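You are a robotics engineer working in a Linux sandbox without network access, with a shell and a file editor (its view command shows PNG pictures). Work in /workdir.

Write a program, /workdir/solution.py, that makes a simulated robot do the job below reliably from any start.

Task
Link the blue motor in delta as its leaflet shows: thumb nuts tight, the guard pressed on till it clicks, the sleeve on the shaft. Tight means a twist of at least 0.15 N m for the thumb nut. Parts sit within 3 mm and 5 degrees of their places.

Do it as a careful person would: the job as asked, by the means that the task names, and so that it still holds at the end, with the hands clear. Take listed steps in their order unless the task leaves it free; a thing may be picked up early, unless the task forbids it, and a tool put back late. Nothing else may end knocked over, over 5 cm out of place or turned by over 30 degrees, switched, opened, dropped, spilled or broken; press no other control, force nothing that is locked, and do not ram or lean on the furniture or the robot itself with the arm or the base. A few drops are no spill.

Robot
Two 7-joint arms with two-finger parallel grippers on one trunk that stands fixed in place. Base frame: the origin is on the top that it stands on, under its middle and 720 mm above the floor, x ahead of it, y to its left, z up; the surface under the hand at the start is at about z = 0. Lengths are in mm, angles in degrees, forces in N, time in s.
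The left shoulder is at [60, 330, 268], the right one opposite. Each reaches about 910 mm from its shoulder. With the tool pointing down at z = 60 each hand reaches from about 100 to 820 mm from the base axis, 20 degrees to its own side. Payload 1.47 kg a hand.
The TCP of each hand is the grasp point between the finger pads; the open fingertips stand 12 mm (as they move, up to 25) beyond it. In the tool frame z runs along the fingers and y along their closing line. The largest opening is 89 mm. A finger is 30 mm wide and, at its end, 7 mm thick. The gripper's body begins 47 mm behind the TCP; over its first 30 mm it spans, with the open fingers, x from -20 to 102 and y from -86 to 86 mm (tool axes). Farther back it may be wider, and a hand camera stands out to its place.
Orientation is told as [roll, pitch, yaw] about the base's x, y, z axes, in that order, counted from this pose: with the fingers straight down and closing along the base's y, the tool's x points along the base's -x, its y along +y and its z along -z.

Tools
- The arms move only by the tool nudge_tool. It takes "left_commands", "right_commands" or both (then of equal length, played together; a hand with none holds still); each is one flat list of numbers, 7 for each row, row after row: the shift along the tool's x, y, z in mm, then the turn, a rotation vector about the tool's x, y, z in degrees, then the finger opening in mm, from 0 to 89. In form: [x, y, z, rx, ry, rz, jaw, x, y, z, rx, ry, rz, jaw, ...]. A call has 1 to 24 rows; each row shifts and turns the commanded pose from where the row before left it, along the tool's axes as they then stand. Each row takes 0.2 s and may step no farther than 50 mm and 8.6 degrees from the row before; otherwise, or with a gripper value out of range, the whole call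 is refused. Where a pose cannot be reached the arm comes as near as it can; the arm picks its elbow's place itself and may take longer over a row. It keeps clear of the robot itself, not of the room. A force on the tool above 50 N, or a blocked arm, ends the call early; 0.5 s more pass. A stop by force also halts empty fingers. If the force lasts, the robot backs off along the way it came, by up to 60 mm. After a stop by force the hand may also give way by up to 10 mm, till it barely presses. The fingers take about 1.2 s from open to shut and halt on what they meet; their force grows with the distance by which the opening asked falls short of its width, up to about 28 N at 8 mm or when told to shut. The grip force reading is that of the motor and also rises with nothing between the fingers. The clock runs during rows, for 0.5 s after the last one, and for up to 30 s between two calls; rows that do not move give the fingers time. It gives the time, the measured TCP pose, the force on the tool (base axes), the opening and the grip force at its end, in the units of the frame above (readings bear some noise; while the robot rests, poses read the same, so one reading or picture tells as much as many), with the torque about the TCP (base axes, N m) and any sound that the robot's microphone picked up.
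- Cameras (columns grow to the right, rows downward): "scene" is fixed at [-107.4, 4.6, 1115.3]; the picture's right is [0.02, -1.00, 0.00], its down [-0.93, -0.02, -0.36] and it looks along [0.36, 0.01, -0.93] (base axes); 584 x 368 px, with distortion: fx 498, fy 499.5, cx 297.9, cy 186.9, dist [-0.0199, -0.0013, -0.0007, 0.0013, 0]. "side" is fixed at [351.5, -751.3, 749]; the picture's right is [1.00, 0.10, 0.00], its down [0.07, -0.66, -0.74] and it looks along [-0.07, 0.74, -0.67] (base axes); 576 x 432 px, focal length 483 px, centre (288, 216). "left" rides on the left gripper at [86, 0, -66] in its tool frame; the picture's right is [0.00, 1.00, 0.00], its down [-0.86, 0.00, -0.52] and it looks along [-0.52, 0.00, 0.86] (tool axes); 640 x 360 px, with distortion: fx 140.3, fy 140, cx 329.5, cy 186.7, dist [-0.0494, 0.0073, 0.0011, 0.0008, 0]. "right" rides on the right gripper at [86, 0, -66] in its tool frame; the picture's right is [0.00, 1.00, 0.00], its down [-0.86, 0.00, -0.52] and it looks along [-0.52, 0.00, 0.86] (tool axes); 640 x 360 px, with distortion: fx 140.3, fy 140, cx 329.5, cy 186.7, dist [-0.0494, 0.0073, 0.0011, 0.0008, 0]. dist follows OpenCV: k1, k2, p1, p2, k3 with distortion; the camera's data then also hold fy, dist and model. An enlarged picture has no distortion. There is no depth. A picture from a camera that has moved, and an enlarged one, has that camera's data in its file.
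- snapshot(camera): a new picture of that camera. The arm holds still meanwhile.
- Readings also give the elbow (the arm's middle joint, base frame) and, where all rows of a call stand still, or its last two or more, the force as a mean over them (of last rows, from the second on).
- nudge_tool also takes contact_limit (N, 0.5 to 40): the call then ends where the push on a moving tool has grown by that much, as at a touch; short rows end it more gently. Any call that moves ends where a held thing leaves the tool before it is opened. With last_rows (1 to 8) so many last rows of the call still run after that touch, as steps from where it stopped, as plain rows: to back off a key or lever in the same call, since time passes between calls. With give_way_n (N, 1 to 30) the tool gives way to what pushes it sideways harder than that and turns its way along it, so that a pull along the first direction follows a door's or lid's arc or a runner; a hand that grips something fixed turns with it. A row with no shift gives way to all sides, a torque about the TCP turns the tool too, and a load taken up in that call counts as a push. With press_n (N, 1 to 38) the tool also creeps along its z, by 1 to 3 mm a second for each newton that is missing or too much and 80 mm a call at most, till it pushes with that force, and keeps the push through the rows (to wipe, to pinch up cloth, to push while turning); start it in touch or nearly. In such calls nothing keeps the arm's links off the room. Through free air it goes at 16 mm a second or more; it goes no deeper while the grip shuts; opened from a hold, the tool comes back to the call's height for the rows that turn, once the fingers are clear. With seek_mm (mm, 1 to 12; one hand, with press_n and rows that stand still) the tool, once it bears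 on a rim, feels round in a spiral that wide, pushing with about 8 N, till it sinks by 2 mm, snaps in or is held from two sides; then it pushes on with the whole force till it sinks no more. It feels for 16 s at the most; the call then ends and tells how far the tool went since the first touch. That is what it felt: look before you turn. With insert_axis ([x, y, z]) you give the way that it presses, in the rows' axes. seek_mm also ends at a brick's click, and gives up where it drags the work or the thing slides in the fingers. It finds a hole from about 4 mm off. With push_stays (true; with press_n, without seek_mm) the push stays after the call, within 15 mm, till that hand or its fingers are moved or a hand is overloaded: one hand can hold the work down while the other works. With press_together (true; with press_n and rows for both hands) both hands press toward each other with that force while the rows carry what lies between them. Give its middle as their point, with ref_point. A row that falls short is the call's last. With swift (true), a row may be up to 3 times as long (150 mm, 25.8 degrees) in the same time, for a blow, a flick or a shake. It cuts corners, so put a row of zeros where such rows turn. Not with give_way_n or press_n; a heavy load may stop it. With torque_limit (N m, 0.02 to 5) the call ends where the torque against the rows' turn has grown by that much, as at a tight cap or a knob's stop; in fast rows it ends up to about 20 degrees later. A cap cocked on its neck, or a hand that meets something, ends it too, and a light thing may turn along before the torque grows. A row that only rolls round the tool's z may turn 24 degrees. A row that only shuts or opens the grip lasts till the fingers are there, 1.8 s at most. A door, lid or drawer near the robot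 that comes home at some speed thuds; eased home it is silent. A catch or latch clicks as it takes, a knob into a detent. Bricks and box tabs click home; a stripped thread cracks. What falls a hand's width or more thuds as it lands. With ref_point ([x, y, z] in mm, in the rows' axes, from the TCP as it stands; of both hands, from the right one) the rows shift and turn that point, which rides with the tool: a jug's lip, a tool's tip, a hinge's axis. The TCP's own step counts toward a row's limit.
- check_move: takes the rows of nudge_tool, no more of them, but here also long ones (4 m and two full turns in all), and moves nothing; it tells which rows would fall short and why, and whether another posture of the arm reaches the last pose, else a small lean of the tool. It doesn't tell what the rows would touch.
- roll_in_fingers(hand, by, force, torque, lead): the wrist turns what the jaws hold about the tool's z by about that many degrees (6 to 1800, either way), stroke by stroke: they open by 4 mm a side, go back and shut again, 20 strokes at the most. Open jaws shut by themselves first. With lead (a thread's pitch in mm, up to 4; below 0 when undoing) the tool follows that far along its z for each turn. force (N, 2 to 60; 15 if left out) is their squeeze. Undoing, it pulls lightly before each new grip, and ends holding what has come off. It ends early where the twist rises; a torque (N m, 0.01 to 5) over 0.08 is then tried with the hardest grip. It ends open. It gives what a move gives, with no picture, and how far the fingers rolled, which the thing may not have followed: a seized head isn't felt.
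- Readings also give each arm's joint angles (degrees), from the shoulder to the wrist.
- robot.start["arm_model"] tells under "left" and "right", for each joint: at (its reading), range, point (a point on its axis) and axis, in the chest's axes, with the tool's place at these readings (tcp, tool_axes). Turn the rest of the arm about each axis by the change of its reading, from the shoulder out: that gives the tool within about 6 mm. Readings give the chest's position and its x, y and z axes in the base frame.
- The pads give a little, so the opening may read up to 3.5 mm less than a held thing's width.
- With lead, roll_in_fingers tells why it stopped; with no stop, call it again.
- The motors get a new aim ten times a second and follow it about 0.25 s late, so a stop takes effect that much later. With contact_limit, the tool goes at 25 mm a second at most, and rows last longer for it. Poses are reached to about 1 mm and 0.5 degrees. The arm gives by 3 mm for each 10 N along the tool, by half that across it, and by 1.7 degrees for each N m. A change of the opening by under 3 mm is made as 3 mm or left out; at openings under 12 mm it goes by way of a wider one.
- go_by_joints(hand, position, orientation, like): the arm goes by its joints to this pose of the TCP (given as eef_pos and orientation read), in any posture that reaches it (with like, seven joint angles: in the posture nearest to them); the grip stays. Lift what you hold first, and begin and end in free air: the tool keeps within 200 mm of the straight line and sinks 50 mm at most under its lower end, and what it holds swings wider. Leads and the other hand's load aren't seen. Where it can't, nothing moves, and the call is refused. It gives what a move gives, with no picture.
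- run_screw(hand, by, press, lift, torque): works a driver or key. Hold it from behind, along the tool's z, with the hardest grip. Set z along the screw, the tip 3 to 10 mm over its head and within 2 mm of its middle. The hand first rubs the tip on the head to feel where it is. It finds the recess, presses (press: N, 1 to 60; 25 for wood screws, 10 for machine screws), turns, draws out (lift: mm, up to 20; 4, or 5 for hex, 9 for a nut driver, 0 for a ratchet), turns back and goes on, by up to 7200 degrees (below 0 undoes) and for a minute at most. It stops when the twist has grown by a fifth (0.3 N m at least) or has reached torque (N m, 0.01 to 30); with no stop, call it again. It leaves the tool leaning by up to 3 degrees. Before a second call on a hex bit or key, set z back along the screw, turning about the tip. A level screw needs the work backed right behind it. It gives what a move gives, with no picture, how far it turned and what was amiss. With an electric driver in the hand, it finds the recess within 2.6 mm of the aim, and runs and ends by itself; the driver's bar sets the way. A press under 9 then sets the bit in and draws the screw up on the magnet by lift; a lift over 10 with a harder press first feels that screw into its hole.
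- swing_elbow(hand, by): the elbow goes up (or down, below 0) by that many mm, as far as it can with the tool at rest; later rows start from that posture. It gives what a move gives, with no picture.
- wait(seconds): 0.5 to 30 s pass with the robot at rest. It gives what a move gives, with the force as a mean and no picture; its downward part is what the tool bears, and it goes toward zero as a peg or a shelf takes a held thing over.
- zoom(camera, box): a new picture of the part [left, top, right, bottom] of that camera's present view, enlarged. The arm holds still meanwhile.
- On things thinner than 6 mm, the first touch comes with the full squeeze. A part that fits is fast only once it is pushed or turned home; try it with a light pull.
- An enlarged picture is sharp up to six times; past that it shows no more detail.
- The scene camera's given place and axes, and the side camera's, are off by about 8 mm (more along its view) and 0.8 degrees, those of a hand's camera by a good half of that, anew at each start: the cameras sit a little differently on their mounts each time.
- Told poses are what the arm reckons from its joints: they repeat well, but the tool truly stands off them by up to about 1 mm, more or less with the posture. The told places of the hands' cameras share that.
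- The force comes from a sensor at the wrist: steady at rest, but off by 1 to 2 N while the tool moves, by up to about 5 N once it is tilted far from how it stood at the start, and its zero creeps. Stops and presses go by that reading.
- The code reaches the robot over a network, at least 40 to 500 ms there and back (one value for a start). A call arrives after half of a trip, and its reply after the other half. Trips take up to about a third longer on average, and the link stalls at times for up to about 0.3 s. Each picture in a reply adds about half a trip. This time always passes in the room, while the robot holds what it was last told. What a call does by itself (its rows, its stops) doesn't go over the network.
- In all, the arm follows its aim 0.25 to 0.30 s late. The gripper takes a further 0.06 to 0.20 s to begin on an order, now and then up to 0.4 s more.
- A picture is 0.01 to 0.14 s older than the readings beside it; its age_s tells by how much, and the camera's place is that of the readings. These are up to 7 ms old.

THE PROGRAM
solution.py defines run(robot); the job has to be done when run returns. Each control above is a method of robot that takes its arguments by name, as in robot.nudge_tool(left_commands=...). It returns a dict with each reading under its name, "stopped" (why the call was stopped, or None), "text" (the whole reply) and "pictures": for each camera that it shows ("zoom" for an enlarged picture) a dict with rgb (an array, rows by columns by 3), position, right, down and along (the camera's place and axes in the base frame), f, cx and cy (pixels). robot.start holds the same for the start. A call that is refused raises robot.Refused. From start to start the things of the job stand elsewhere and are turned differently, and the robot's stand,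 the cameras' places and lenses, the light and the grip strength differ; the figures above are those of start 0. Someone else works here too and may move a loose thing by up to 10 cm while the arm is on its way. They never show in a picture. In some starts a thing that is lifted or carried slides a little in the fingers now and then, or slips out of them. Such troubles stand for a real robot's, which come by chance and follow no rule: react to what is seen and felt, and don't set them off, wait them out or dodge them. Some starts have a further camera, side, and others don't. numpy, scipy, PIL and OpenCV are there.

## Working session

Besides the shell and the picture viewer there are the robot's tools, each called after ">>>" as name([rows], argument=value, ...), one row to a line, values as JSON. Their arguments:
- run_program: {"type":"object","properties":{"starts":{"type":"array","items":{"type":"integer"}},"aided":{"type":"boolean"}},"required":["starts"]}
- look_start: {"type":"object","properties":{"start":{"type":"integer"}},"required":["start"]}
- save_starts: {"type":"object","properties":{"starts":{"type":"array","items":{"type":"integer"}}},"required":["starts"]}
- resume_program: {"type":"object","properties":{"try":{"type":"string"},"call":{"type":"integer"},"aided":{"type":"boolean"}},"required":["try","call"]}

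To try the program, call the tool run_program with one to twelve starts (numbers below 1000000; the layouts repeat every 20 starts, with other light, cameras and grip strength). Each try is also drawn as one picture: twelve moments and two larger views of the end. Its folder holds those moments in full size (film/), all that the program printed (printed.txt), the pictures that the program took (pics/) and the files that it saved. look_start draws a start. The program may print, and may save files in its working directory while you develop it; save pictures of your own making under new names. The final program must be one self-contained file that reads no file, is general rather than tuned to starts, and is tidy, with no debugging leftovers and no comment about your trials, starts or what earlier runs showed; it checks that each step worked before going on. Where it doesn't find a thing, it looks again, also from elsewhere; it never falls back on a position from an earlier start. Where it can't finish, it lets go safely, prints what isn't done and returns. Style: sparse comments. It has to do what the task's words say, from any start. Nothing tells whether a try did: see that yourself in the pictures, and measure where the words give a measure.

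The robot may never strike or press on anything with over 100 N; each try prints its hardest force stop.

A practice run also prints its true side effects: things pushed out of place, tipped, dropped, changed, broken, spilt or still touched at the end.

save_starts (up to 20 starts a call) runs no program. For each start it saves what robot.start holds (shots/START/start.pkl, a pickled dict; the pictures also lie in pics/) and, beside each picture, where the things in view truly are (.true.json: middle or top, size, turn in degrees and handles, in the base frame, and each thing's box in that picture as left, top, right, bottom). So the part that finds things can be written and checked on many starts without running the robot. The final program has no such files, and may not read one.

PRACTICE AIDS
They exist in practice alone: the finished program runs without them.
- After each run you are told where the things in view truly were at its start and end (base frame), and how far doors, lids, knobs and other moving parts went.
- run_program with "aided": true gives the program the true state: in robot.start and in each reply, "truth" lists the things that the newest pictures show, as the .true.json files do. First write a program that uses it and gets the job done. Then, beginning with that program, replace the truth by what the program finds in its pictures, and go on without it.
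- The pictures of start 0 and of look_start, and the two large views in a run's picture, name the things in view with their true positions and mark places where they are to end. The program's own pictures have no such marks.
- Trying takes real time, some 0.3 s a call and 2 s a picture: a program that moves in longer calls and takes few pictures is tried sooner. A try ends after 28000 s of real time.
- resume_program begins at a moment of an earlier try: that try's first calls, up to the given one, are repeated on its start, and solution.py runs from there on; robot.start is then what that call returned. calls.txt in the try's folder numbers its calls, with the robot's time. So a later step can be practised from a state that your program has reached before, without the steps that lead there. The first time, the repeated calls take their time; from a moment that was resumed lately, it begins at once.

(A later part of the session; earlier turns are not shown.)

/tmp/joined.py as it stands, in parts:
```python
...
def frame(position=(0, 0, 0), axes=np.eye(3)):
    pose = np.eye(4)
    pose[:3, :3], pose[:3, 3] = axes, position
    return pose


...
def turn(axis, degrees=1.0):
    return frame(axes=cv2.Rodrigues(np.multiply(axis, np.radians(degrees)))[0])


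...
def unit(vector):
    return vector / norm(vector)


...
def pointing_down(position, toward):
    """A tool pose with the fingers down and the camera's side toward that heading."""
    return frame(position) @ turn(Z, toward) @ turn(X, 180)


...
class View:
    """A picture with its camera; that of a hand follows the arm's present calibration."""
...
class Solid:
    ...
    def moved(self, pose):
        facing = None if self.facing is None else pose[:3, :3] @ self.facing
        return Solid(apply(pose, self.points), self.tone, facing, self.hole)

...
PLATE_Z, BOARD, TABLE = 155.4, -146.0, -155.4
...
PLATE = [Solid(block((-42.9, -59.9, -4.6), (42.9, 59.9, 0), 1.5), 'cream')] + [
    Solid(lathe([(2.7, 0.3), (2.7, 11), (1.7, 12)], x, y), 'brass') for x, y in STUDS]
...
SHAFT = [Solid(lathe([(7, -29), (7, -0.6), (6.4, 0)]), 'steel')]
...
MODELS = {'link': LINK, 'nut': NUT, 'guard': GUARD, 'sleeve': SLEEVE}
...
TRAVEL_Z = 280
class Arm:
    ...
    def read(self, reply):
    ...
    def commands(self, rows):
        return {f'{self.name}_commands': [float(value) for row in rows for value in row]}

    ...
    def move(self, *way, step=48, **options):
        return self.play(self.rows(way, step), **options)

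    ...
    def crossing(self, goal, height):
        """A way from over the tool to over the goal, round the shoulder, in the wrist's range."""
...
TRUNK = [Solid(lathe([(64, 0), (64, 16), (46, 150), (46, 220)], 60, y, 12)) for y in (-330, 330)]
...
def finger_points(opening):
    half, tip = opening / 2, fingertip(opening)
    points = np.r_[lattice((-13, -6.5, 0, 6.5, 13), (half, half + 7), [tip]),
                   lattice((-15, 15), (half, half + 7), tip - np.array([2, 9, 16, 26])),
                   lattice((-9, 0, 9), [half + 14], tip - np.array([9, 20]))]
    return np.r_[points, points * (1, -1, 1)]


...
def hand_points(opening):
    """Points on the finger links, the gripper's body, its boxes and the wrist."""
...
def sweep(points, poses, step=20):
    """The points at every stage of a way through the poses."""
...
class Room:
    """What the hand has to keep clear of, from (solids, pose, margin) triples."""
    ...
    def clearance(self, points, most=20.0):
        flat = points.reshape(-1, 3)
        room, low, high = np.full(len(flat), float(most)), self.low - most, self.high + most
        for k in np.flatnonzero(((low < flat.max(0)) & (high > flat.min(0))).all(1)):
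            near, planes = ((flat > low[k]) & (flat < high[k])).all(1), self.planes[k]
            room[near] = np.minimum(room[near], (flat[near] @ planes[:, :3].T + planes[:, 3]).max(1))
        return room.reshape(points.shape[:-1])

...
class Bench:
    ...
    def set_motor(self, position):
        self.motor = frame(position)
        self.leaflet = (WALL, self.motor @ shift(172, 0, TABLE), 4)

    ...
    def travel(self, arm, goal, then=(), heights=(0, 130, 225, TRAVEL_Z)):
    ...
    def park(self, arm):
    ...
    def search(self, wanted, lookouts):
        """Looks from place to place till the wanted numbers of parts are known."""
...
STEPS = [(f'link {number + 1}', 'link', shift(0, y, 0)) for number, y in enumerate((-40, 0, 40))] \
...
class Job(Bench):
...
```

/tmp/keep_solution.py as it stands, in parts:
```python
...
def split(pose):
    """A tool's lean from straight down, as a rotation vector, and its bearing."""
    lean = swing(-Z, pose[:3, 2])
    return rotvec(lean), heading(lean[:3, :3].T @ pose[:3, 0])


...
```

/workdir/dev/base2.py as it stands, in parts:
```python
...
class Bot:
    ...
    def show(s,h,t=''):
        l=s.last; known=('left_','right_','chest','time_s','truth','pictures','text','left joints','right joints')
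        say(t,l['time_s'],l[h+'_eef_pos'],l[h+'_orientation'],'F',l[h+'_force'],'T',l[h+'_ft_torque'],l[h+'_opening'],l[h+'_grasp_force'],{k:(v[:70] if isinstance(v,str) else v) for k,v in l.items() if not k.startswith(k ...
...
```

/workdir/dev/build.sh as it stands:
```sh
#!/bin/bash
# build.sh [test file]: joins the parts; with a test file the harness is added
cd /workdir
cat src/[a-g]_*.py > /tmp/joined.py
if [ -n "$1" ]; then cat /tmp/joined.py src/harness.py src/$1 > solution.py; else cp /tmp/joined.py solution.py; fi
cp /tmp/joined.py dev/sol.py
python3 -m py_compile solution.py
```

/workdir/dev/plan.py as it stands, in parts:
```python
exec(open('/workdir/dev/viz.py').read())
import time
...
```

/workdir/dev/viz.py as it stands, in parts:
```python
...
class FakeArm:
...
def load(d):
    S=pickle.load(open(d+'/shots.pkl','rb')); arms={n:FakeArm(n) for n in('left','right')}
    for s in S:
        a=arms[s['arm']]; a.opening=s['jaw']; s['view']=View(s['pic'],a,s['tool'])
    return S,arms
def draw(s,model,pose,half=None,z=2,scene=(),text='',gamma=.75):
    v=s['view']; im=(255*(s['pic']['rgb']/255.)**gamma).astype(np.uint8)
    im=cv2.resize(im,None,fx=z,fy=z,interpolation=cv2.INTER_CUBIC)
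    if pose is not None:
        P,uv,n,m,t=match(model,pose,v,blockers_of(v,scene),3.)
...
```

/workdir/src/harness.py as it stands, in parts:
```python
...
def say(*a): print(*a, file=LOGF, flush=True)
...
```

>>> run_program(starts=[0,1,2,3], aided=true)

```text
start 0: the program ran to its end; ended at 31 s after 97 calls; force stops 0; side effects: none; picture: runs/016_start0/film.png
truly, at the start (base frame, mm): blue strap link middle [236.0, -18.0, 15.0], turned -163.0 degrees; blue strap link middle [370.0, 404.0, 15.0], turned 176.0 degrees; blue strap link middle [296.0, 335.0, 15.0], turned -90.0 degrees; shaft sleeve middle [296.0, -212.0, 21.0], turned 89.0 degrees; thumb nut middle [232.0, 81.0, 21.0], turned -162.0 degrees; thumb nut middle [401.0, -308.0, 21.0], turned -60.0 degrees; thumb nut middle [503.0, -328.0, 12.0], turned -35.0 degrees; thumb nut middle [483.0, -156.0, 21.0], turned 115.0 degrees; thumb nut middle [360.0, -128.0, 21.0], turned -82.0 degrees; thumb nut middle [333.0, -317.0, 21.0], turned -107.0 degrees; clear guard middle [410.0, 285.0, 39.0], turned -90.0 degrees; blue motor middle [353.0, 52.0, 89.0], turned -90.0 degrees; motor kit board middle [358.0, 50.0, 7.0], turned -90.0 degrees; motor leaflet middle [616.0, 54.0, 133.0], turned -92.0 degrees
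truly, at the end (base frame, mm): blue strap link middle [236.0, -18.0, 15.0], turned -163.0 degrees; blue strap link middle [370.0, 404.0, 15.0], turned 176.0 degrees; blue strap link middle [296.0, 335.0, 15.0], turned -90.0 degrees; shaft sleeve middle [296.0, -212.0, 21.0], turned 89.0 degrees; thumb nut middle [232.0, 81.0, 21.0], turned -162.0 degrees; thumb nut middle [401.0, -308.0, 21.0], turned -60.0 degrees; thumb nut middle [503.0, -328.0, 12.0], turned -35.0 degrees; thumb nut middle [483.0, -156.0, 21.0], turned 115.0 degrees; thumb nut middle [360.0, -128.0, 21.0], turned -82.0 degrees; thumb nut middle [333.0, -317.0, 21.0], turned -107.0 degrees; clear guard middle [410.0, 285.0, 39.0], turned -90.0 degrees
Not done: link 1, link 2, link 3, thumb nut 1, thumb nut 2, thumb nut 3, thumb nut 4, thumb nut 5, thumb nut 6, guard, shaft sleeve

start 1: the program ran to its end; ended at 28 s after 97 calls; force stops 0; side effects: none; picture: runs/016_start1/film.png
truly, at the start (base frame, mm): blue strap link middle [242.0, 0.0, 15.0], turned -124.0 degrees; blue strap link middle [379.0, 351.0, 15.0], turned 82.0 degrees; blue strap link middle [296.0, 285.0, 15.0], turned -90.0 degrees; shaft sleeve middle [296.0, -262.0, 21.0], turned 87.0 degrees; thumb nut middle [457.0, -295.0, 21.0], turned 113.0 degrees; thumb nut middle [371.0, -369.0, 21.0], turned 164.0 degrees; thumb nut middle [326.0, -157.0, 21.0], turned 127.0 degrees; thumb nut middle [476.0, 15.0, 21.0], turned 79.0 degrees; thumb nut middle [346.0, -271.0, 21.0], turned 175.0 degrees; thumb nut middle [428.0, -369.0, 21.0], turned 30.0 degrees; clear guard middle [452.0, 244.0, 39.0], turned -105.0 degrees; blue motor middle [353.0, 2.0, 89.0], turned -90.0 degrees; motor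 kit board middle [358.0, 0.0, 7.0], turned -90.0 degrees; motor leaflet middle [620.0, -61.0, 133.0], turned -90.0 degrees
truly, at the end (base frame, mm): blue strap link middle [242.0, 0.0, 15.0], turned -124.0 degrees; blue strap link middle [379.0, 351.0, 15.0], turned 82.0 degrees; blue strap link middle [296.0, 285.0, 15.0], turned -90.0 degrees; shaft sleeve middle [296.0, -262.0, 21.0], turned 87.0 degrees; thumb nut middle [457.0, -295.0, 21.0], turned 113.0 degrees; thumb nut middle [371.0, -369.0, 21.0], turned 164.0 degrees; thumb nut middle [326.0, -157.0, 21.0], turned 127.0 degrees; thumb nut middle [476.0, 15.0, 21.0], turned 79.0 degrees; thumb nut middle [346.0, -271.0, 21.0], turned 175.0 degrees; thumb nut middle [428.0, -369.0, 21.0], turned 30.0 degrees; clear guard middle [452.0, 244.0, 39.0], turned -105.0 degrees
Not done: link 1, link 2, link 3, thumb nut 1, thumb nut 2, thumb nut 3, thumb nut 4, thumb nut 5, thumb nut 6, guard, shaft sleeve

start 2: the program ran to its end; ended at 35 s after 97 calls; force stops 0; side effects: none; picture: runs/016_start2/film.png
truly, at the start (base frame, mm): blue strap link middle [235.0, -44.0, 15.0], turned 118.0 degrees; blue strap link middle [373.0, 278.0, 15.0], turned -96.0 degrees; blue strap link middle [296.0, 235.0, 15.0], turned -90.0 degrees; shaft sleeve middle [296.0, -312.0, 21.0], turned 86.0 degrees; thumb nut middle [250.0, -113.0, 21.0], turned 12.0 degrees; thumb nut middle [581.0, -289.0, 10.0], turned 53.0 degrees; thumb nut middle [419.0, -318.0, 21.0], turned 95.0 degrees; thumb nut middle [465.0, -65.0, 21.0], turned 155.0 degrees; thumb nut middle [374.0, -288.0, 21.0], turned 103.0 degrees; thumb nut middle [480.0, -397.0, 21.0], turned -16.0 degrees; clear guard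 middle [410.0, 185.0, 39.0], turned -90.0 degrees; blue motor middle [353.0, -48.0, 89.0], turned -90.0 degrees; spares board middle [422.0, -300.0, 705.0], turned -90.0 degrees; links middle [430.0, -222.0, 717.0], turned 0.0 degrees; motor leaflet middle [621.0, -7.0, 133.0], turned -87.0 degrees; motor kit board middle [358.0, -50.0, 7.0], turned -90.0 degrees
truly, at the end (base frame, mm): blue strap link middle [235.0, -44.0, 15.0], turned 118.0 degrees; blue strap link middle [373.0, 278.0, 15.0], turned -96.0 degrees; blue strap link middle [296.0, 235.0, 15.0], turned -90.0 degrees; shaft sleeve middle [296.0, -312.0, 21.0], turned 86.0 degrees; thumb nut middle [250.0, -113.0, 21.0], turned 12.0 degrees; thumb nut middle [581.0, -289.0, 10.0], turned 53.0 degrees; thumb nut middle [419.0, -318.0, 21.0], turned 95.0 degrees; thumb nut middle [465.0, -65.0, 21.0], turned 155.0 degrees; thumb nut middle [374.0, -288.0, 21.0], turned 103.0 degrees; thumb nut middle [480.0, -397.0, 21.0], turned -16.0 degrees; clear guard middle [410.0, 185.0, 39.0], turned -90.0 degrees
Not done: link 1, link 2, link 3, thumb nut 1, thumb nut 2, thumb nut 3, thumb nut 4, thumb nut 5, thumb nut 6, guard, shaft sleeve

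start 3: the program ran to its end; ended at 30 s after 97 calls; force stops 0; side effects: none; picture: runs/016_start3/film.png
truly, at the start (base frame, mm): blue strap link middle [237.0, 131.0, 15.0], turned -6.0 degrees; blue strap link middle [246.0, 40.0, 15.0], turned 17.0 degrees; blue strap link middle [296.0, 285.0, 15.0], turned -90.0 degrees; shaft sleeve middle [296.0, -263.0, 21.0], turned 87.0 degrees; thumb nut middle [249.0, -103.0, 21.0], turned 144.0 degrees; thumb nut middle [379.0, -212.0, 21.0], turned -14.0 degrees; thumb nut middle [445.0, -282.0, 21.0], turned -21.0 degrees; thumb nut middle [453.0, 113.0, 21.0], turned -28.0 degrees; thumb nut middle [324.0, -337.0, 21.0], turned -10.0 degrees; thumb nut middle [354.0, -427.0, 10.0], turned 68.0 degrees; clear guard middle [410.0, 235.0, 39.0], turned -90.0 degrees; blue motor middle [353.0, 2.0, 89.0], turned -90.0 degrees; spares board middle [422.0, -250.0, 705.0], turned -90.0 degrees; motor kit board middle [358.0, 0.0, 7.0], turned -90.0 degrees; links middle [430.0, -172.0, 717.0], turned 0.0 degrees; motor leaflet middle [626.0, -82.0, 133.0], turned -91.0 degrees
truly, at the end (base frame, mm): blue strap link middle [237.0, 131.0, 15.0], turned -6.0 degrees; blue strap link middle [246.0, 40.0, 15.0], turned 17.0 degrees; blue strap link middle [296.0, 285.0, 15.0], turned -90.0 degrees; shaft sleeve middle [296.0, -263.0, 21.0], turned 87.0 degrees; thumb nut middle [249.0, -103.0, 21.0], turned 144.0 degrees; thumb nut middle [379.0, -212.0, 21.0], turned -14.0 degrees; thumb nut middle [445.0, -282.0, 21.0], turned -21.0 degrees; thumb nut middle [453.0, 113.0, 21.0], turned -28.0 degrees; thumb nut middle [324.0, -337.0, 21.0], turned -10.0 degrees; thumb nut middle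 [354.0, -427.0, 10.0], turned 68.0 degrees; clear guard middle [410.0, 235.0, 39.0], turned -90.0 degrees
Not done: link 1, link 2, link 3, thumb nut 1, thumb nut 2, thumb nut 3, thumb nut 4, thumb nut 5, thumb nut 6, guard, shaft sleeve
```

```bash
cd /workdir && grep -v RES runs/016_start0/log.txt | cut -c1-220; python3 - <<'EOF'
import re
for s in range(4):
    rows={}
    for l in open(f'runs/016_start{s}/log.txt'):
        if l.startswith('RES'):
            _,r,yaw,rad,tan=l.split()[:5]
            c='ok' if 'fall short' not in l else ('alt' if 'another posture' in l else 'NO')
            m=re.search(r'short by ([\d.]+)',l)
            why='' if c=='ok' else ('b' if 'body' in l else 's' if 'itself' in l else 'j' if 'joint' in l else '?')
            rows.setdefault((r,yaw,rad),[]).append(f'{c}{why}{int(float(m.group(1))) if m else ""}'.ljust(8))
    print('r yaw rad | tan 0 15 -15 27 -27 45 -45')
    for k,v in rows.items(): print(' '.join(k).ljust(12),*v)
EOF
grep RES runs/016_start1/log.txt | grep -o "row [0-9]*: [^;]*" | sed 's/row [0-9]*//' | sort | uniq -c
```

```text
  #1 t=1.2 l n=3 [332.7, 205.5, 299.6] [0.1, 0.1, 0.1] F [0.0, -0.2, -0.4] Tz 0.01 o 88.9 q 65 -42 -29 136 -19 83 -135 ez 516  
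  #2 t=2.3 r n=2 [304.5, -100.6, 300.4] [0.0, 0.0, 0.0] F [0.0, 0.1, -0.1] Tz -0.01 o 88.9 q 44 -28 -1 132 -0 77 -136 ez 551  
  #4 t=7.8 l n=24 [177.8, 583.6, 290.3] [0.2, -0.1, -175.2] F [0.0, -0.1, 0.0] Tz 0.0 o 88.9 q -13 -52 -35 139 -27 88 -30 ez 483  
  #5 t=8.9 l n=2 [150.1, 600.2, 289.8] [0.0, -0.1, -160.0] F [-0.5, -0.3, 0.5] Tz 0.0 o 88.9 q -19 -51 -36 138 -27 87 -22 ez 485  
  #6 t=10.6 l n=0 [150.4, 600.1, 289.4] [0.1, -0.1, -160.1] F [0.2, -0.1, -0.1] Tz 0.0 o 88.9 q -67 -39 -3 140 -2 78 -49 ez 529 {'hand': 'left', 'by': 300} 
  #7 t=12.4 l n=0 [150.4, 600.3, 289.6] [0.1, 0.0, -160.1] F [0.0, -0.2, 0.2] Tz 0.01 o 88.9 q -0 -64 -43 137 -38 97 -8 ez 432 {'hand': 'left', 'by': -100} 
  #8 t=14.2 l n=0 [150.5, 600.1, 289.8] [0.1, -0.1, -160.1] F [0.0, 0.0, 0.1] Tz 0.0 o 88.9 q -60 -39 -8 140 -5 79 -46 ez 528 {'hand': 'left', 'by': 300} 
  #10 t=19.7 r n=24 [379.9, -330.1, 281.0] [0.0, -0.2, 180.0] F [0.0, -0.3, -0.1] Tz -0.01 o 88.9 q -7 -31 5 137 3 75 -3 ez 546  
  #11 t=20.7 r n=0 [379.8, -330.0, 281.0] [0.1, -0.2, -179.9] F [0.0, -0.3, -0.3] Tz -0.01 o 88.9 q -7 -31 5 137 3 75 -3 ez 546 {'hand': 'right', 'by': 300} 
  #13 t=31.3 r n=9 [148.9, -599.6, 288.6] [-0.5, 0.5, 159.8] F [0.2, 0.0, -0.1] Tz -0.01 o 88.9 q -32 -46 -29 140 -20 83 -30 ez 505  
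END real=39 cpu=1
r yaw rad | tan 0 15 -15 27 -27 45 -45
120 0 0      NOb16    NOb6     NOb10    NOb46    NOb12    ok       ok      
120 0 8      altj21   altj8    ok       ok       ok       ok       ok      
120 0 15     ok       ok       ok       ok       ok       ok       ok      
120 0 24     ok       ok       ok       ok       ok       ok       ok      
120 90 0     NOb37    NOb38    NOb30    NOb34    NOb20    NOb13    NOb9    
120 90 8     NOb22    NOb22    NOb18    NOb18    NOb9     NOb9     NOb6    
120 90 15    NOb6     NOb5     NOb4     NOb4     NOb27    NOb4     NOb4    
120 90 24    NOb45    NOb49    NOb49    NOb51    NOb51    NOb55    NOb55   
120 -90 0    NOb37    NOb31    NOb37    NOb22    NOb37    NOb12    NOb10   
120 -90 8    NOb21    NOb18    NOb19    NOb10    NOb13    NOb8     NOb5    
120 -90 15   NOb4     NOb4     NOb29    NOb3     NOb16    NOb3     NOb4    
120 -90 24   NOb45    NOb49    NOb49    NOb51    NOb51    NOb55    NOb55   
r yaw rad | tan 0 15 -15 27 -27 45 -45
137 0 0      altj61   altj47   altj31   ok       ok       ok       ok      
137 0 8      ok       ok       ok       ok       ok       ok       ok      
137 0 15     ok       ok       ok       ok       ok       ok       ok      
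137 0 24     ok       ok       ok       ok       ok       ok       ok      
137 90 0     NOb22    NOb21    NOb17    NOb15    NOb7     NOb61    NOb61   
137 90 8     NOb20    NOb9     NOb62    NOb53    NOb50    NOb51    NOb51   
137 90 15    NOb39    NOb38    NOb38    NOb38    NOb39    NOb37    NOb39   
137 90 24    NOb13    NOb14    NOb14    NOb15    NOb15    NOb18    NOb18   
137 -90 0    NOb22    NOb17    NOb21    NOb7     NOb15    NOb61    NOb7    
137 -90 8    NOb4     NOb9     NOb4     NOb53    NOb50    NOb51    NOb51   
137 -90 15   NOb39    NOb38    NOb38    NOb38    NOb39    NOb37    NOb39   
137 -90 24   NOb14    NOb14    NOb14    NOb15    NOb15    NOb17    NOb18   
r yaw rad | tan 0 15 -15 27 -27 45 -45
160 0 0      altj21   altb11   ok       ok       ok       ok       ok      
160 0 8      ok       ok       ok       ok       ok       ok       ok      
160 0 15     ok       ok       ok       ok       ok       ok       ok      
160 0 24     ok       ok       ok       ok       ok       ok       ok      
160 90 0     NOj21    NOb11    ok       ok       ok       ok       ok      
160 90 8     ok       ok       ok       ok       ok       ok       ok      
160 90 15    ok       ok       ok       ok       ok       ok       ok      
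160 90 24    ok       ok       ok       ok       ok       ok       ok      
160 -90 0    NOj21    NOb10    ok       ok       ok       ok       ok      
160 -90 8    ok       ok       ok       ok       ok       ok       ok      
160 -90 15   ok       ok       ok       ok       ok       ok       ok      
160 -90 24   ok       ok       ok       ok       ok       ok       ok      
r yaw rad | tan 0 15 -15 27 -27 45 -45
190 0 0      ok       ok       ok       ok       ok       ok       ok      
190 0 8      ok       ok       ok       ok       ok       ok       ok      
190 0 15     ok       ok       ok       ok       ok       ok       ok      
190 0 24     ok       ok       ok       ok       ok       ok       ok      
190 90 0     ok       ok       ok       ok       ok       ok       ok      
190 90 8     ok       ok       ok       ok       ok       ok       ok      
190 90 15    ok       ok       ok       ok       ok       ok       ok      
190 90 24    ok       ok       ok       ok       ok       ok       ok      
190 -90 0    ok       ok       ok       ok       ok       ok       ok      
190 -90 8    ok       ok       ok       ok       ok       ok       ok      
190 -90 15   ok       ok       ok       ok       ok       ok       ok      
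190 -90 24   ok       ok       ok       ok       ok       ok       ok      
      3 : joint 2, 4 at its end (1 is at the shoulder)
     56 : the arm would meet the robot's body
```

```bash
cd /workdir && cat > src/t_reach.py <<'EOF'
def _work(self):
    robot = self.robot
    key = round(robot.start['left_joint angles'][0])
    job = {68: 0, 67: 0, 70: 1, 39: 2, 44: 3}[key]
    for arm in self.arms: arm.move(frame((*arm.aim[:2, 3], TRAVEL_Z + 20), arm.aim[:3, :3]))
    self.set_motor((353, 0, PLATE_Z))
    L, R = self.arms
    self.park(L)
    R.jaw = 32
    self.travel(R, pointing_down((380, -330, 280), 0))
    R.read(robot.swing_elbow(hand='right', by=300))
    R.aim = R.pose
    def test(tag, tool):
        hover = frame(60 * unit(Z - tool[:3, 2])) @ tool
        way = R.crossing(hover, 130) + [hover, tool]
        rep = robot._r.check_move(**R.commands(R.rows(way, 1000, 170)))
        room = Room([(TRUNK, np.eye(4), 3)]).clearance(sweep(np.r_[hand_points(32), finger_points(32)], [tool, hover]), 60).min()
        say('RES', *tag, f'{room:.0f}', len(R.rows(way, 1000, 170)), rep['text'][:230].replace('\n', '|'))
    if job == 0:
        for r in (125, 137, 148):
            for rad in (0, 8, 15, 24):
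                for tan in (0, 15, -15, 27, -27, 45, -45):
                    test((r, 90, rad, tan), frame((60 + r, -330, 41)) @ turn(Y, rad) @ turn(X, tan) @ pointing_down((0, 0, 0), 90))
    else:
        for p in [((100, -69), (115, -89)), ((113, -12), (129, 23)), ((117, -156), (132, -219))][job - 1]:
            for lean in (0, 15, 30):
                for yaw in range(-135, 180, 45):
                    test((f'{p[0]},{p[1]}', 0, lean, yaw), frame((*p, 36)) @ turn(Y, lean) @ pointing_down((0, 0, 0), yaw))
Job.work = _work
EOF
dev/build.sh t_reach.py
```

```text
(no output)
```

>>> run_program(starts=[0,1,2,3], aided=true)

```text
start 0: the program ran to its end; ended at 27 s after 94 calls; force stops 0; side effects: none; picture: runs/017_start0/film.png
truly, at the start (base frame, mm): blue strap link middle [236.0, -18.0, 15.0], turned -163.0 degrees; blue strap link middle [370.0, 404.0, 15.0], turned 176.0 degrees; blue strap link middle [296.0, 335.0, 15.0], turned -90.0 degrees; shaft sleeve middle [296.0, -212.0, 21.0], turned 89.0 degrees; thumb nut middle [232.0, 81.0, 21.0], turned -162.0 degrees; thumb nut middle [401.0, -308.0, 21.0], turned -60.0 degrees; thumb nut middle [503.0, -328.0, 12.0], turned -35.0 degrees; thumb nut middle [483.0, -156.0, 21.0], turned 115.0 degrees; thumb nut middle [360.0, -128.0, 21.0], turned -82.0 degrees; thumb nut middle [333.0, -317.0, 21.0], turned -107.0 degrees; clear guard middle [410.0, 285.0, 39.0], turned -90.0 degrees; blue motor middle [353.0, 52.0, 89.0], turned -90.0 degrees; motor kit board middle [358.0, 50.0, 7.0], turned -90.0 degrees; motor leaflet middle [616.0, 54.0, 133.0], turned -92.0 degrees
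truly, at the end (base frame, mm): blue strap link middle [236.0, -18.0, 15.0], turned -163.0 degrees; blue strap link middle [370.0, 404.0, 15.0], turned 176.0 degrees; blue strap link middle [296.0, 335.0, 15.0], turned -90.0 degrees; shaft sleeve middle [296.0, -212.0, 21.0], turned 89.0 degrees; thumb nut middle [232.0, 81.0, 21.0], turned -162.0 degrees; thumb nut middle [401.0, -308.0, 21.0], turned -60.0 degrees; thumb nut middle [503.0, -328.0, 12.0], turned -35.0 degrees; thumb nut middle [483.0, -156.0, 21.0], turned 115.0 degrees; thumb nut middle [360.0, -128.0, 21.0], turned -82.0 degrees; thumb nut middle [333.0, -317.0, 21.0], turned -107.0 degrees; clear guard middle [410.0, 285.0, 39.0], turned -90.0 degrees
Not done: link 1, link 2, link 3, thumb nut 1, thumb nut 2, thumb nut 3, thumb nut 4, thumb nut 5, thumb nut 6, guard, shaft sleeve

start 1: the program ran to its end; ended at 20 s after 52 calls; force stops 0; side effects: none; picture: runs/017_start1/film.png
truly, at the start (base frame, mm): blue strap link middle [242.0, 0.0, 15.0], turned -124.0 degrees; blue strap link middle [379.0, 351.0, 15.0], turned 82.0 degrees; blue strap link middle [296.0, 285.0, 15.0], turned -90.0 degrees; shaft sleeve middle [296.0, -262.0, 21.0], turned 87.0 degrees; thumb nut middle [457.0, -295.0, 21.0], turned 113.0 degrees; thumb nut middle [371.0, -369.0, 21.0], turned 164.0 degrees; thumb nut middle [326.0, -157.0, 21.0], turned 127.0 degrees; thumb nut middle [476.0, 15.0, 21.0], turned 79.0 degrees; thumb nut middle [346.0, -271.0, 21.0], turned 175.0 degrees; thumb nut middle [428.0, -369.0, 21.0], turned 30.0 degrees; clear guard middle [452.0, 244.0, 39.0], turned -105.0 degrees; blue motor middle [353.0, 2.0, 89.0], turned -90.0 degrees; motor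 kit board middle [358.0, 0.0, 7.0], turned -90.0 degrees; motor leaflet middle [620.0, -61.0, 133.0], turned -90.0 degrees
truly, at the end (base frame, mm): blue strap link middle [242.0, 0.0, 15.0], turned -124.0 degrees; blue strap link middle [379.0, 351.0, 15.0], turned 82.0 degrees; blue strap link middle [296.0, 285.0, 15.0], turned -90.0 degrees; shaft sleeve middle [296.0, -262.0, 21.0], turned 87.0 degrees; thumb nut middle [457.0, -295.0, 21.0], turned 113.0 degrees; thumb nut middle [371.0, -369.0, 21.0], turned 164.0 degrees; thumb nut middle [326.0, -157.0, 21.0], turned 127.0 degrees; thumb nut middle [476.0, 15.0, 21.0], turned 79.0 degrees; thumb nut middle [346.0, -271.0, 21.0], turned 175.0 degrees; thumb nut middle [428.0, -369.0, 21.0], turned 30.0 degrees; clear guard middle [452.0, 244.0, 39.0], turned -105.0 degrees
Not done: link 1, link 2, link 3, thumb nut 1, thumb nut 2, thumb nut 3, thumb nut 4, thumb nut 5, thumb nut 6, guard, shaft sleeve

start 2: the program ran to its end; ended at 24 s after 52 calls; force stops 0; side effects: none; picture: runs/017_start2/film.png
truly, at the start (base frame, mm): blue strap link middle [235.0, -44.0, 15.0], turned 118.0 degrees; blue strap link middle [373.0, 278.0, 15.0], turned -96.0 degrees; blue strap link middle [296.0, 235.0, 15.0], turned -90.0 degrees; shaft sleeve middle [296.0, -312.0, 21.0], turned 86.0 degrees; thumb nut middle [250.0, -113.0, 21.0], turned 12.0 degrees; thumb nut middle [581.0, -289.0, 10.0], turned 53.0 degrees; thumb nut middle [419.0, -318.0, 21.0], turned 95.0 degrees; thumb nut middle [465.0, -65.0, 21.0], turned 155.0 degrees; thumb nut middle [374.0, -288.0, 21.0], turned 103.0 degrees; thumb nut middle [480.0, -397.0, 21.0], turned -16.0 degrees; clear guard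 middle [410.0, 185.0, 39.0], turned -90.0 degrees; blue motor middle [353.0, -48.0, 89.0], turned -90.0 degrees; spares board middle [422.0, -300.0, 705.0], turned -90.0 degrees; links middle [430.0, -222.0, 717.0], turned 0.0 degrees; motor leaflet middle [621.0, -7.0, 133.0], turned -87.0 degrees; motor kit board middle [358.0, -50.0, 7.0], turned -90.0 degrees
truly, at the end (base frame, mm): blue strap link middle [235.0, -44.0, 15.0], turned 118.0 degrees; blue strap link middle [373.0, 278.0, 15.0], turned -96.0 degrees; blue strap link middle [296.0, 235.0, 15.0], turned -90.0 degrees; shaft sleeve middle [296.0, -312.0, 21.0], turned 86.0 degrees; thumb nut middle [250.0, -113.0, 21.0], turned 12.0 degrees; thumb nut middle [581.0, -289.0, 10.0], turned 53.0 degrees; thumb nut middle [419.0, -318.0, 21.0], turned 95.0 degrees; thumb nut middle [465.0, -65.0, 21.0], turned 155.0 degrees; thumb nut middle [374.0, -288.0, 21.0], turned 103.0 degrees; thumb nut middle [480.0, -397.0, 21.0], turned -16.0 degrees; clear guard middle [410.0, 185.0, 39.0], turned -90.0 degrees
Not done: link 1, link 2, link 3, thumb nut 1, thumb nut 2, thumb nut 3, thumb nut 4, thumb nut 5, thumb nut 6, guard, shaft sleeve

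start 3: the program ran to its end; ended at 22 s after 52 calls; force stops 0; side effects: none; picture: runs/017_start3/film.png
truly, at the start (base frame, mm): blue strap link middle [237.0, 131.0, 15.0], turned -6.0 degrees; blue strap link middle [246.0, 40.0, 15.0], turned 17.0 degrees; blue strap link middle [296.0, 285.0, 15.0], turned -90.0 degrees; shaft sleeve middle [296.0, -263.0, 21.0], turned 87.0 degrees; thumb nut middle [249.0, -103.0, 21.0], turned 144.0 degrees; thumb nut middle [379.0, -212.0, 21.0], turned -14.0 degrees; thumb nut middle [445.0, -282.0, 21.0], turned -21.0 degrees; thumb nut middle [453.0, 113.0, 21.0], turned -28.0 degrees; thumb nut middle [324.0, -337.0, 21.0], turned -10.0 degrees; thumb nut middle [354.0, -427.0, 10.0], turned 68.0 degrees; clear guard middle [410.0, 235.0, 39.0], turned -90.0 degrees; blue motor middle [353.0, 2.0, 89.0], turned -90.0 degrees; spares board middle [422.0, -250.0, 705.0], turned -90.0 degrees; motor kit board middle [358.0, 0.0, 7.0], turned -90.0 degrees; links middle [430.0, -172.0, 717.0], turned 0.0 degrees; motor leaflet middle [626.0, -82.0, 133.0], turned -91.0 degrees
truly, at the end (base frame, mm): blue strap link middle [237.0, 131.0, 15.0], turned -6.0 degrees; blue strap link middle [246.0, 40.0, 15.0], turned 17.0 degrees; blue strap link middle [296.0, 285.0, 15.0], turned -90.0 degrees; shaft sleeve middle [296.0, -263.0, 21.0], turned 87.0 degrees; thumb nut middle [249.0, -103.0, 21.0], turned 144.0 degrees; thumb nut middle [379.0, -212.0, 21.0], turned -14.0 degrees; thumb nut middle [445.0, -282.0, 21.0], turned -21.0 degrees; thumb nut middle [453.0, 113.0, 21.0], turned -28.0 degrees; thumb nut middle [324.0, -337.0, 21.0], turned -10.0 degrees; thumb nut middle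 [354.0, -427.0, 10.0], turned 68.0 degrees; clear guard middle [410.0, 235.0, 39.0], turned -90.0 degrees
Not done: link 1, link 2, link 3, thumb nut 1, thumb nut 2, thumb nut 3, thumb nut 4, thumb nut 5, thumb nut 6, guard, shaft sleeve
```

```bash
cd /workdir && python3 - <<'EOF'
import re
for s in range(4):
    rows={}
    for l in open(f'runs/017_start{s}/log.txt'):
        if l.startswith('RES'):
            _,r,yaw,rad,tan,room,n=l.split()[:7]
            c='ok' if 'fall short' not in l else ('alt' if 'another posture' in l else 'NO')
            m=re.search(r'short by ([\d.]+)',l); row=re.search(r'\(row (\d+)',l)
            why='' if c=='ok' else ('b' if 'body' in l else 's' if 'itself' in l else 'j' if 'joint' in l else '?')
            rows.setdefault((r,yaw,rad),[]).append(f'{c}{why}{int(float(m.group(1))) if m else ""}{"@"+str(int(n)-int(row.group(1))) if row else ""}({room})'.ljust(14))
    for k,v in rows.items(): print(' '.join(k).ljust(14),*v)
EOF
```

```text
125 90 0       NOb15@2(0)     NOb13@2(-0)    NOb12@2(-0)    NOb5@2(2)      NOb29@1(2)     NOb45@0(4)     NOb30@0(4)    
125 90 8       NOb17@1(7)     NOb17@1(7)     NOb15@1(7)     NOb54@0(9)     NOb33@0(9)     NOb21@0(10)    NOb20@0(10)   
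125 90 15      NOb6@0(14)     NOb5@0(14)     NOb4@0(14)     NOb6@0(16)     NOb6@0(16)     NOb11@0(16)    NOb10@0(16)   
125 90 24      ok(24)         ok(24)         ok(24)         ok(24)         ok(24)         ok(24)         ok(24)        
137 90 0       NOb24@1(12)    NOb23@1(11)    NOb18@1(11)    NOb31@0(13)    NOb19@0(13)    NOb23@0(16)    NOb21@0(16)   
137 90 8       NOb4@0(19)     NOb5@0(18)     NOb5@0(18)     NOb8@0(20)     NOb6@0(20)     NOb8@0(22)     NOb7@0(22)    
137 90 15      ok(26)         ok(25)         ok(25)         ok(27)         ok(27)         ok(27)         ok(27)        
137 90 24      ok(36)         ok(35)         ok(35)         ok(36)         ok(36)         ok(35)         ok(35)        
148 90 0       NOj47@0(22)    NOj29@0(22)    NOj16@0(22)    NOb8@0(24)     NOb7@0(24)     ok(26)         ok(26)        
148 90 8       ok(29)         ok(29)         ok(29)         ok(31)         ok(31)         ok(33)         ok(33)        
148 90 15      ok(37)         ok(36)         ok(36)         ok(38)         ok(38)         ok(38)         ok(38)        
148 90 24      ok(47)         ok(46)         ok(46)         ok(46)         ok(46)         ok(46)         ok(46)        
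100,-69 0 0    ok(-10)        ok(9)          ok(8)          ok(5)          ok(-10)        ok(9)          ok(-8)        
100,-69 0 15   ok(-4)         ok(16)         ok(15)         ok(18)         ok(-4)         ok(11)         ok(5)         
100,-69 0 30   ok(2)          ok(21)         ok(23)         ok(18)         ok(2)          ok(16)         ok(13)        
115,-89 0 0    ok(10)         ok(24)         ok(12)         ok(25)         ok(10)         ok(27)         ok(-8)        
115,-89 0 15   ok(11)         ok(33)         ok(24)         ok(32)         ok(11)         ok(30)         ok(5)         
115,-89 0 30   ok(20)         ok(41)         ok(38)         ok(32)         ok(20)         ok(36)         ok(17)        
113,-12 0 0    ok(-10)        ok(-11)        ok(-3)         ok(8)          ok(-10)        ok(-11)        ok(-5)        
113,-12 0 15   ok(1)          ok(-10)        ok(10)         ok(19)         ok(1)          ok(-10)        ok(5)         
113,-12 0 30   ok(15)         ok(3)          ok(15)         ok(25)         ok(15)         ok(3)          ok(15)        
129,23 0 0     ok(3)          ok(-10)        ok(3)          ok(8)          ok(8)          ok(-10)        ok(3)         
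129,23 0 15    ok(9)          ok(2)          ok(16)         ok(22)         ok(22)         ok(2)          ok(16)        
129,23 0 30    ok(21)         ok(19)         ok(27)         ok(37)         ok(27)         ok(19)         ok(27)        
117,-156 0 0   ok(32)         altb60@0(21)   altb15@0(60)   ok(58)         ok(60)         ok(30)         ok(35)        
117,-156 0 15  ok(33)         ok(37)         ok(60)         ok(60)         ok(60)         ok(47)         ok(41)        
117,-156 0 30  ok(41)         ok(52)         ok(60)         ok(60)         ok(60)         ok(60)         ok(41)        
132,-219 0 0   NOb38@2(-32)   NOj35@1(2)     NOb17@2(6)     NOj12@1(19)    altj12@1(18)   altj12@1(23)   NOj12@1(6)    
132,-219 0 15  NOb32@2(-18)   altb4@0(21)    NOb5@0(14)     altb4@0(27)    ok(34)         ok(38)         NOb5@0(14)    
132,-219 0 30  NOb9@2(3)      ok(38)         ok(25)         ok(33)         ok(41)         ok(39)         ok(25)        
```

```bash
cd /workdir && python3 - <<'EOF'
s=open('dev/viz.py').read()
s=s.replace("""    for s in S:
        a=arms[s['arm']]; a.opening=s['jaw']; s['view']=View(s['pic'],a,s['tool'])
    return S,arms""","""    for s in S:
        if 'jpg' in s['pic']:
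            s['pic']['rgb']=cv2.imdecode(s['pic']['jpg'],1)[...,::-1].copy()
            a=FakeArm(s['arm']); a.mount=s['mount']; a.white=s['white']
        else: a=arms[s['arm']]
        a.opening=s['jaw']; s['view']=View(s['pic'],a,s['tool'])
    return S,arms""")
open('dev/viz.py','w').write(s)
EOF
cat dev/sheet.py; cat > dev/show.py <<'EOF'
"""show.py run n1 n2 ... : the zooms of those calls with their fits"""
from viz import *
d='/workdir/runs/'+sys.argv[1]
raw='raw' in sys.argv
want=[int(x) for x in sys.argv[2:] if x.isdigit()]
S=pickle.load(open(d+'/shots.pkl','rb')); ims=[]
for s in S:
    if s['n'] not in want: continue
    s['pic']['rgb']=cv2.imdecode(s['pic']['jpg'],1)[...,::-1].copy()
    a=FakeArm(s['arm']); a.mount=s['mount']; a.white=s['white']; a.opening=s['jaw']; s['view']=View(s['pic'],a,s['tool'])
    if s['fits'] and not raw:
        k,pose,sc=max(s['fits'],key=lambda f:f[2])
        model=MODELS.get(k) or (SHAFT if k=='shaft' else list(PLATE)+[x.moved(st[2]) for st in STEPS[:s['done']] for x in MODELS[st[1]]])
        ims.append(draw(s,model,pose,z=1,text=f"#{s['n']} {s['tag']} {k} {sc:.2f}"))
    else: ims.append(draw(s,None,None,z=1,text=f"#{s['n']} {s['tag']}"))
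H=max(i.shape[0] for i in ims); W=max(i.shape[1] for i in ims); cols=2 if len(ims)<=6 else 3
out=np.zeros((H*((len(ims)+cols-1)//cols),W*cols,3),np.uint8)
for k,i in enumerate(ims): out[k//cols*H:k//cols*H+i.shape[0],k%cols*W:k%cols*W+i.shape[1]]=i
cv2.imwrite('/workdir/pics/show.png',out[...,::-1])
EOF
cd dev && python3 show.py 015_start1 670 677 803 681 682 810
```

```text
import sys,pickle,glob,cv2,numpy as np
def sheet(ims,out,cols,scale=1.0):
    ims=[cv2.resize(i,None,fx=scale,fy=scale,interpolation=cv2.INTER_AREA if scale<1 else cv2.INTER_CUBIC) for i in ims]
    h=max(i.shape[0] for i in ims); w=max(i.shape[1] for i in ims)
    W=np.zeros((h*((len(ims)+cols-1)//cols),w*cols,3),np.uint8)
    for k,i in enumerate(ims): W[k//cols*h:k//cols*h+i.shape[0],k%cols*w:k%cols*w+i.shape[1]]=i
    cv2.imwrite(out,W[...,::-1])
def label(im,t):
    im=np.ascontiguousarray(im).copy(); cv2.putText(im,t,(2,11),0,.42,(255,0,255),1); return im
```

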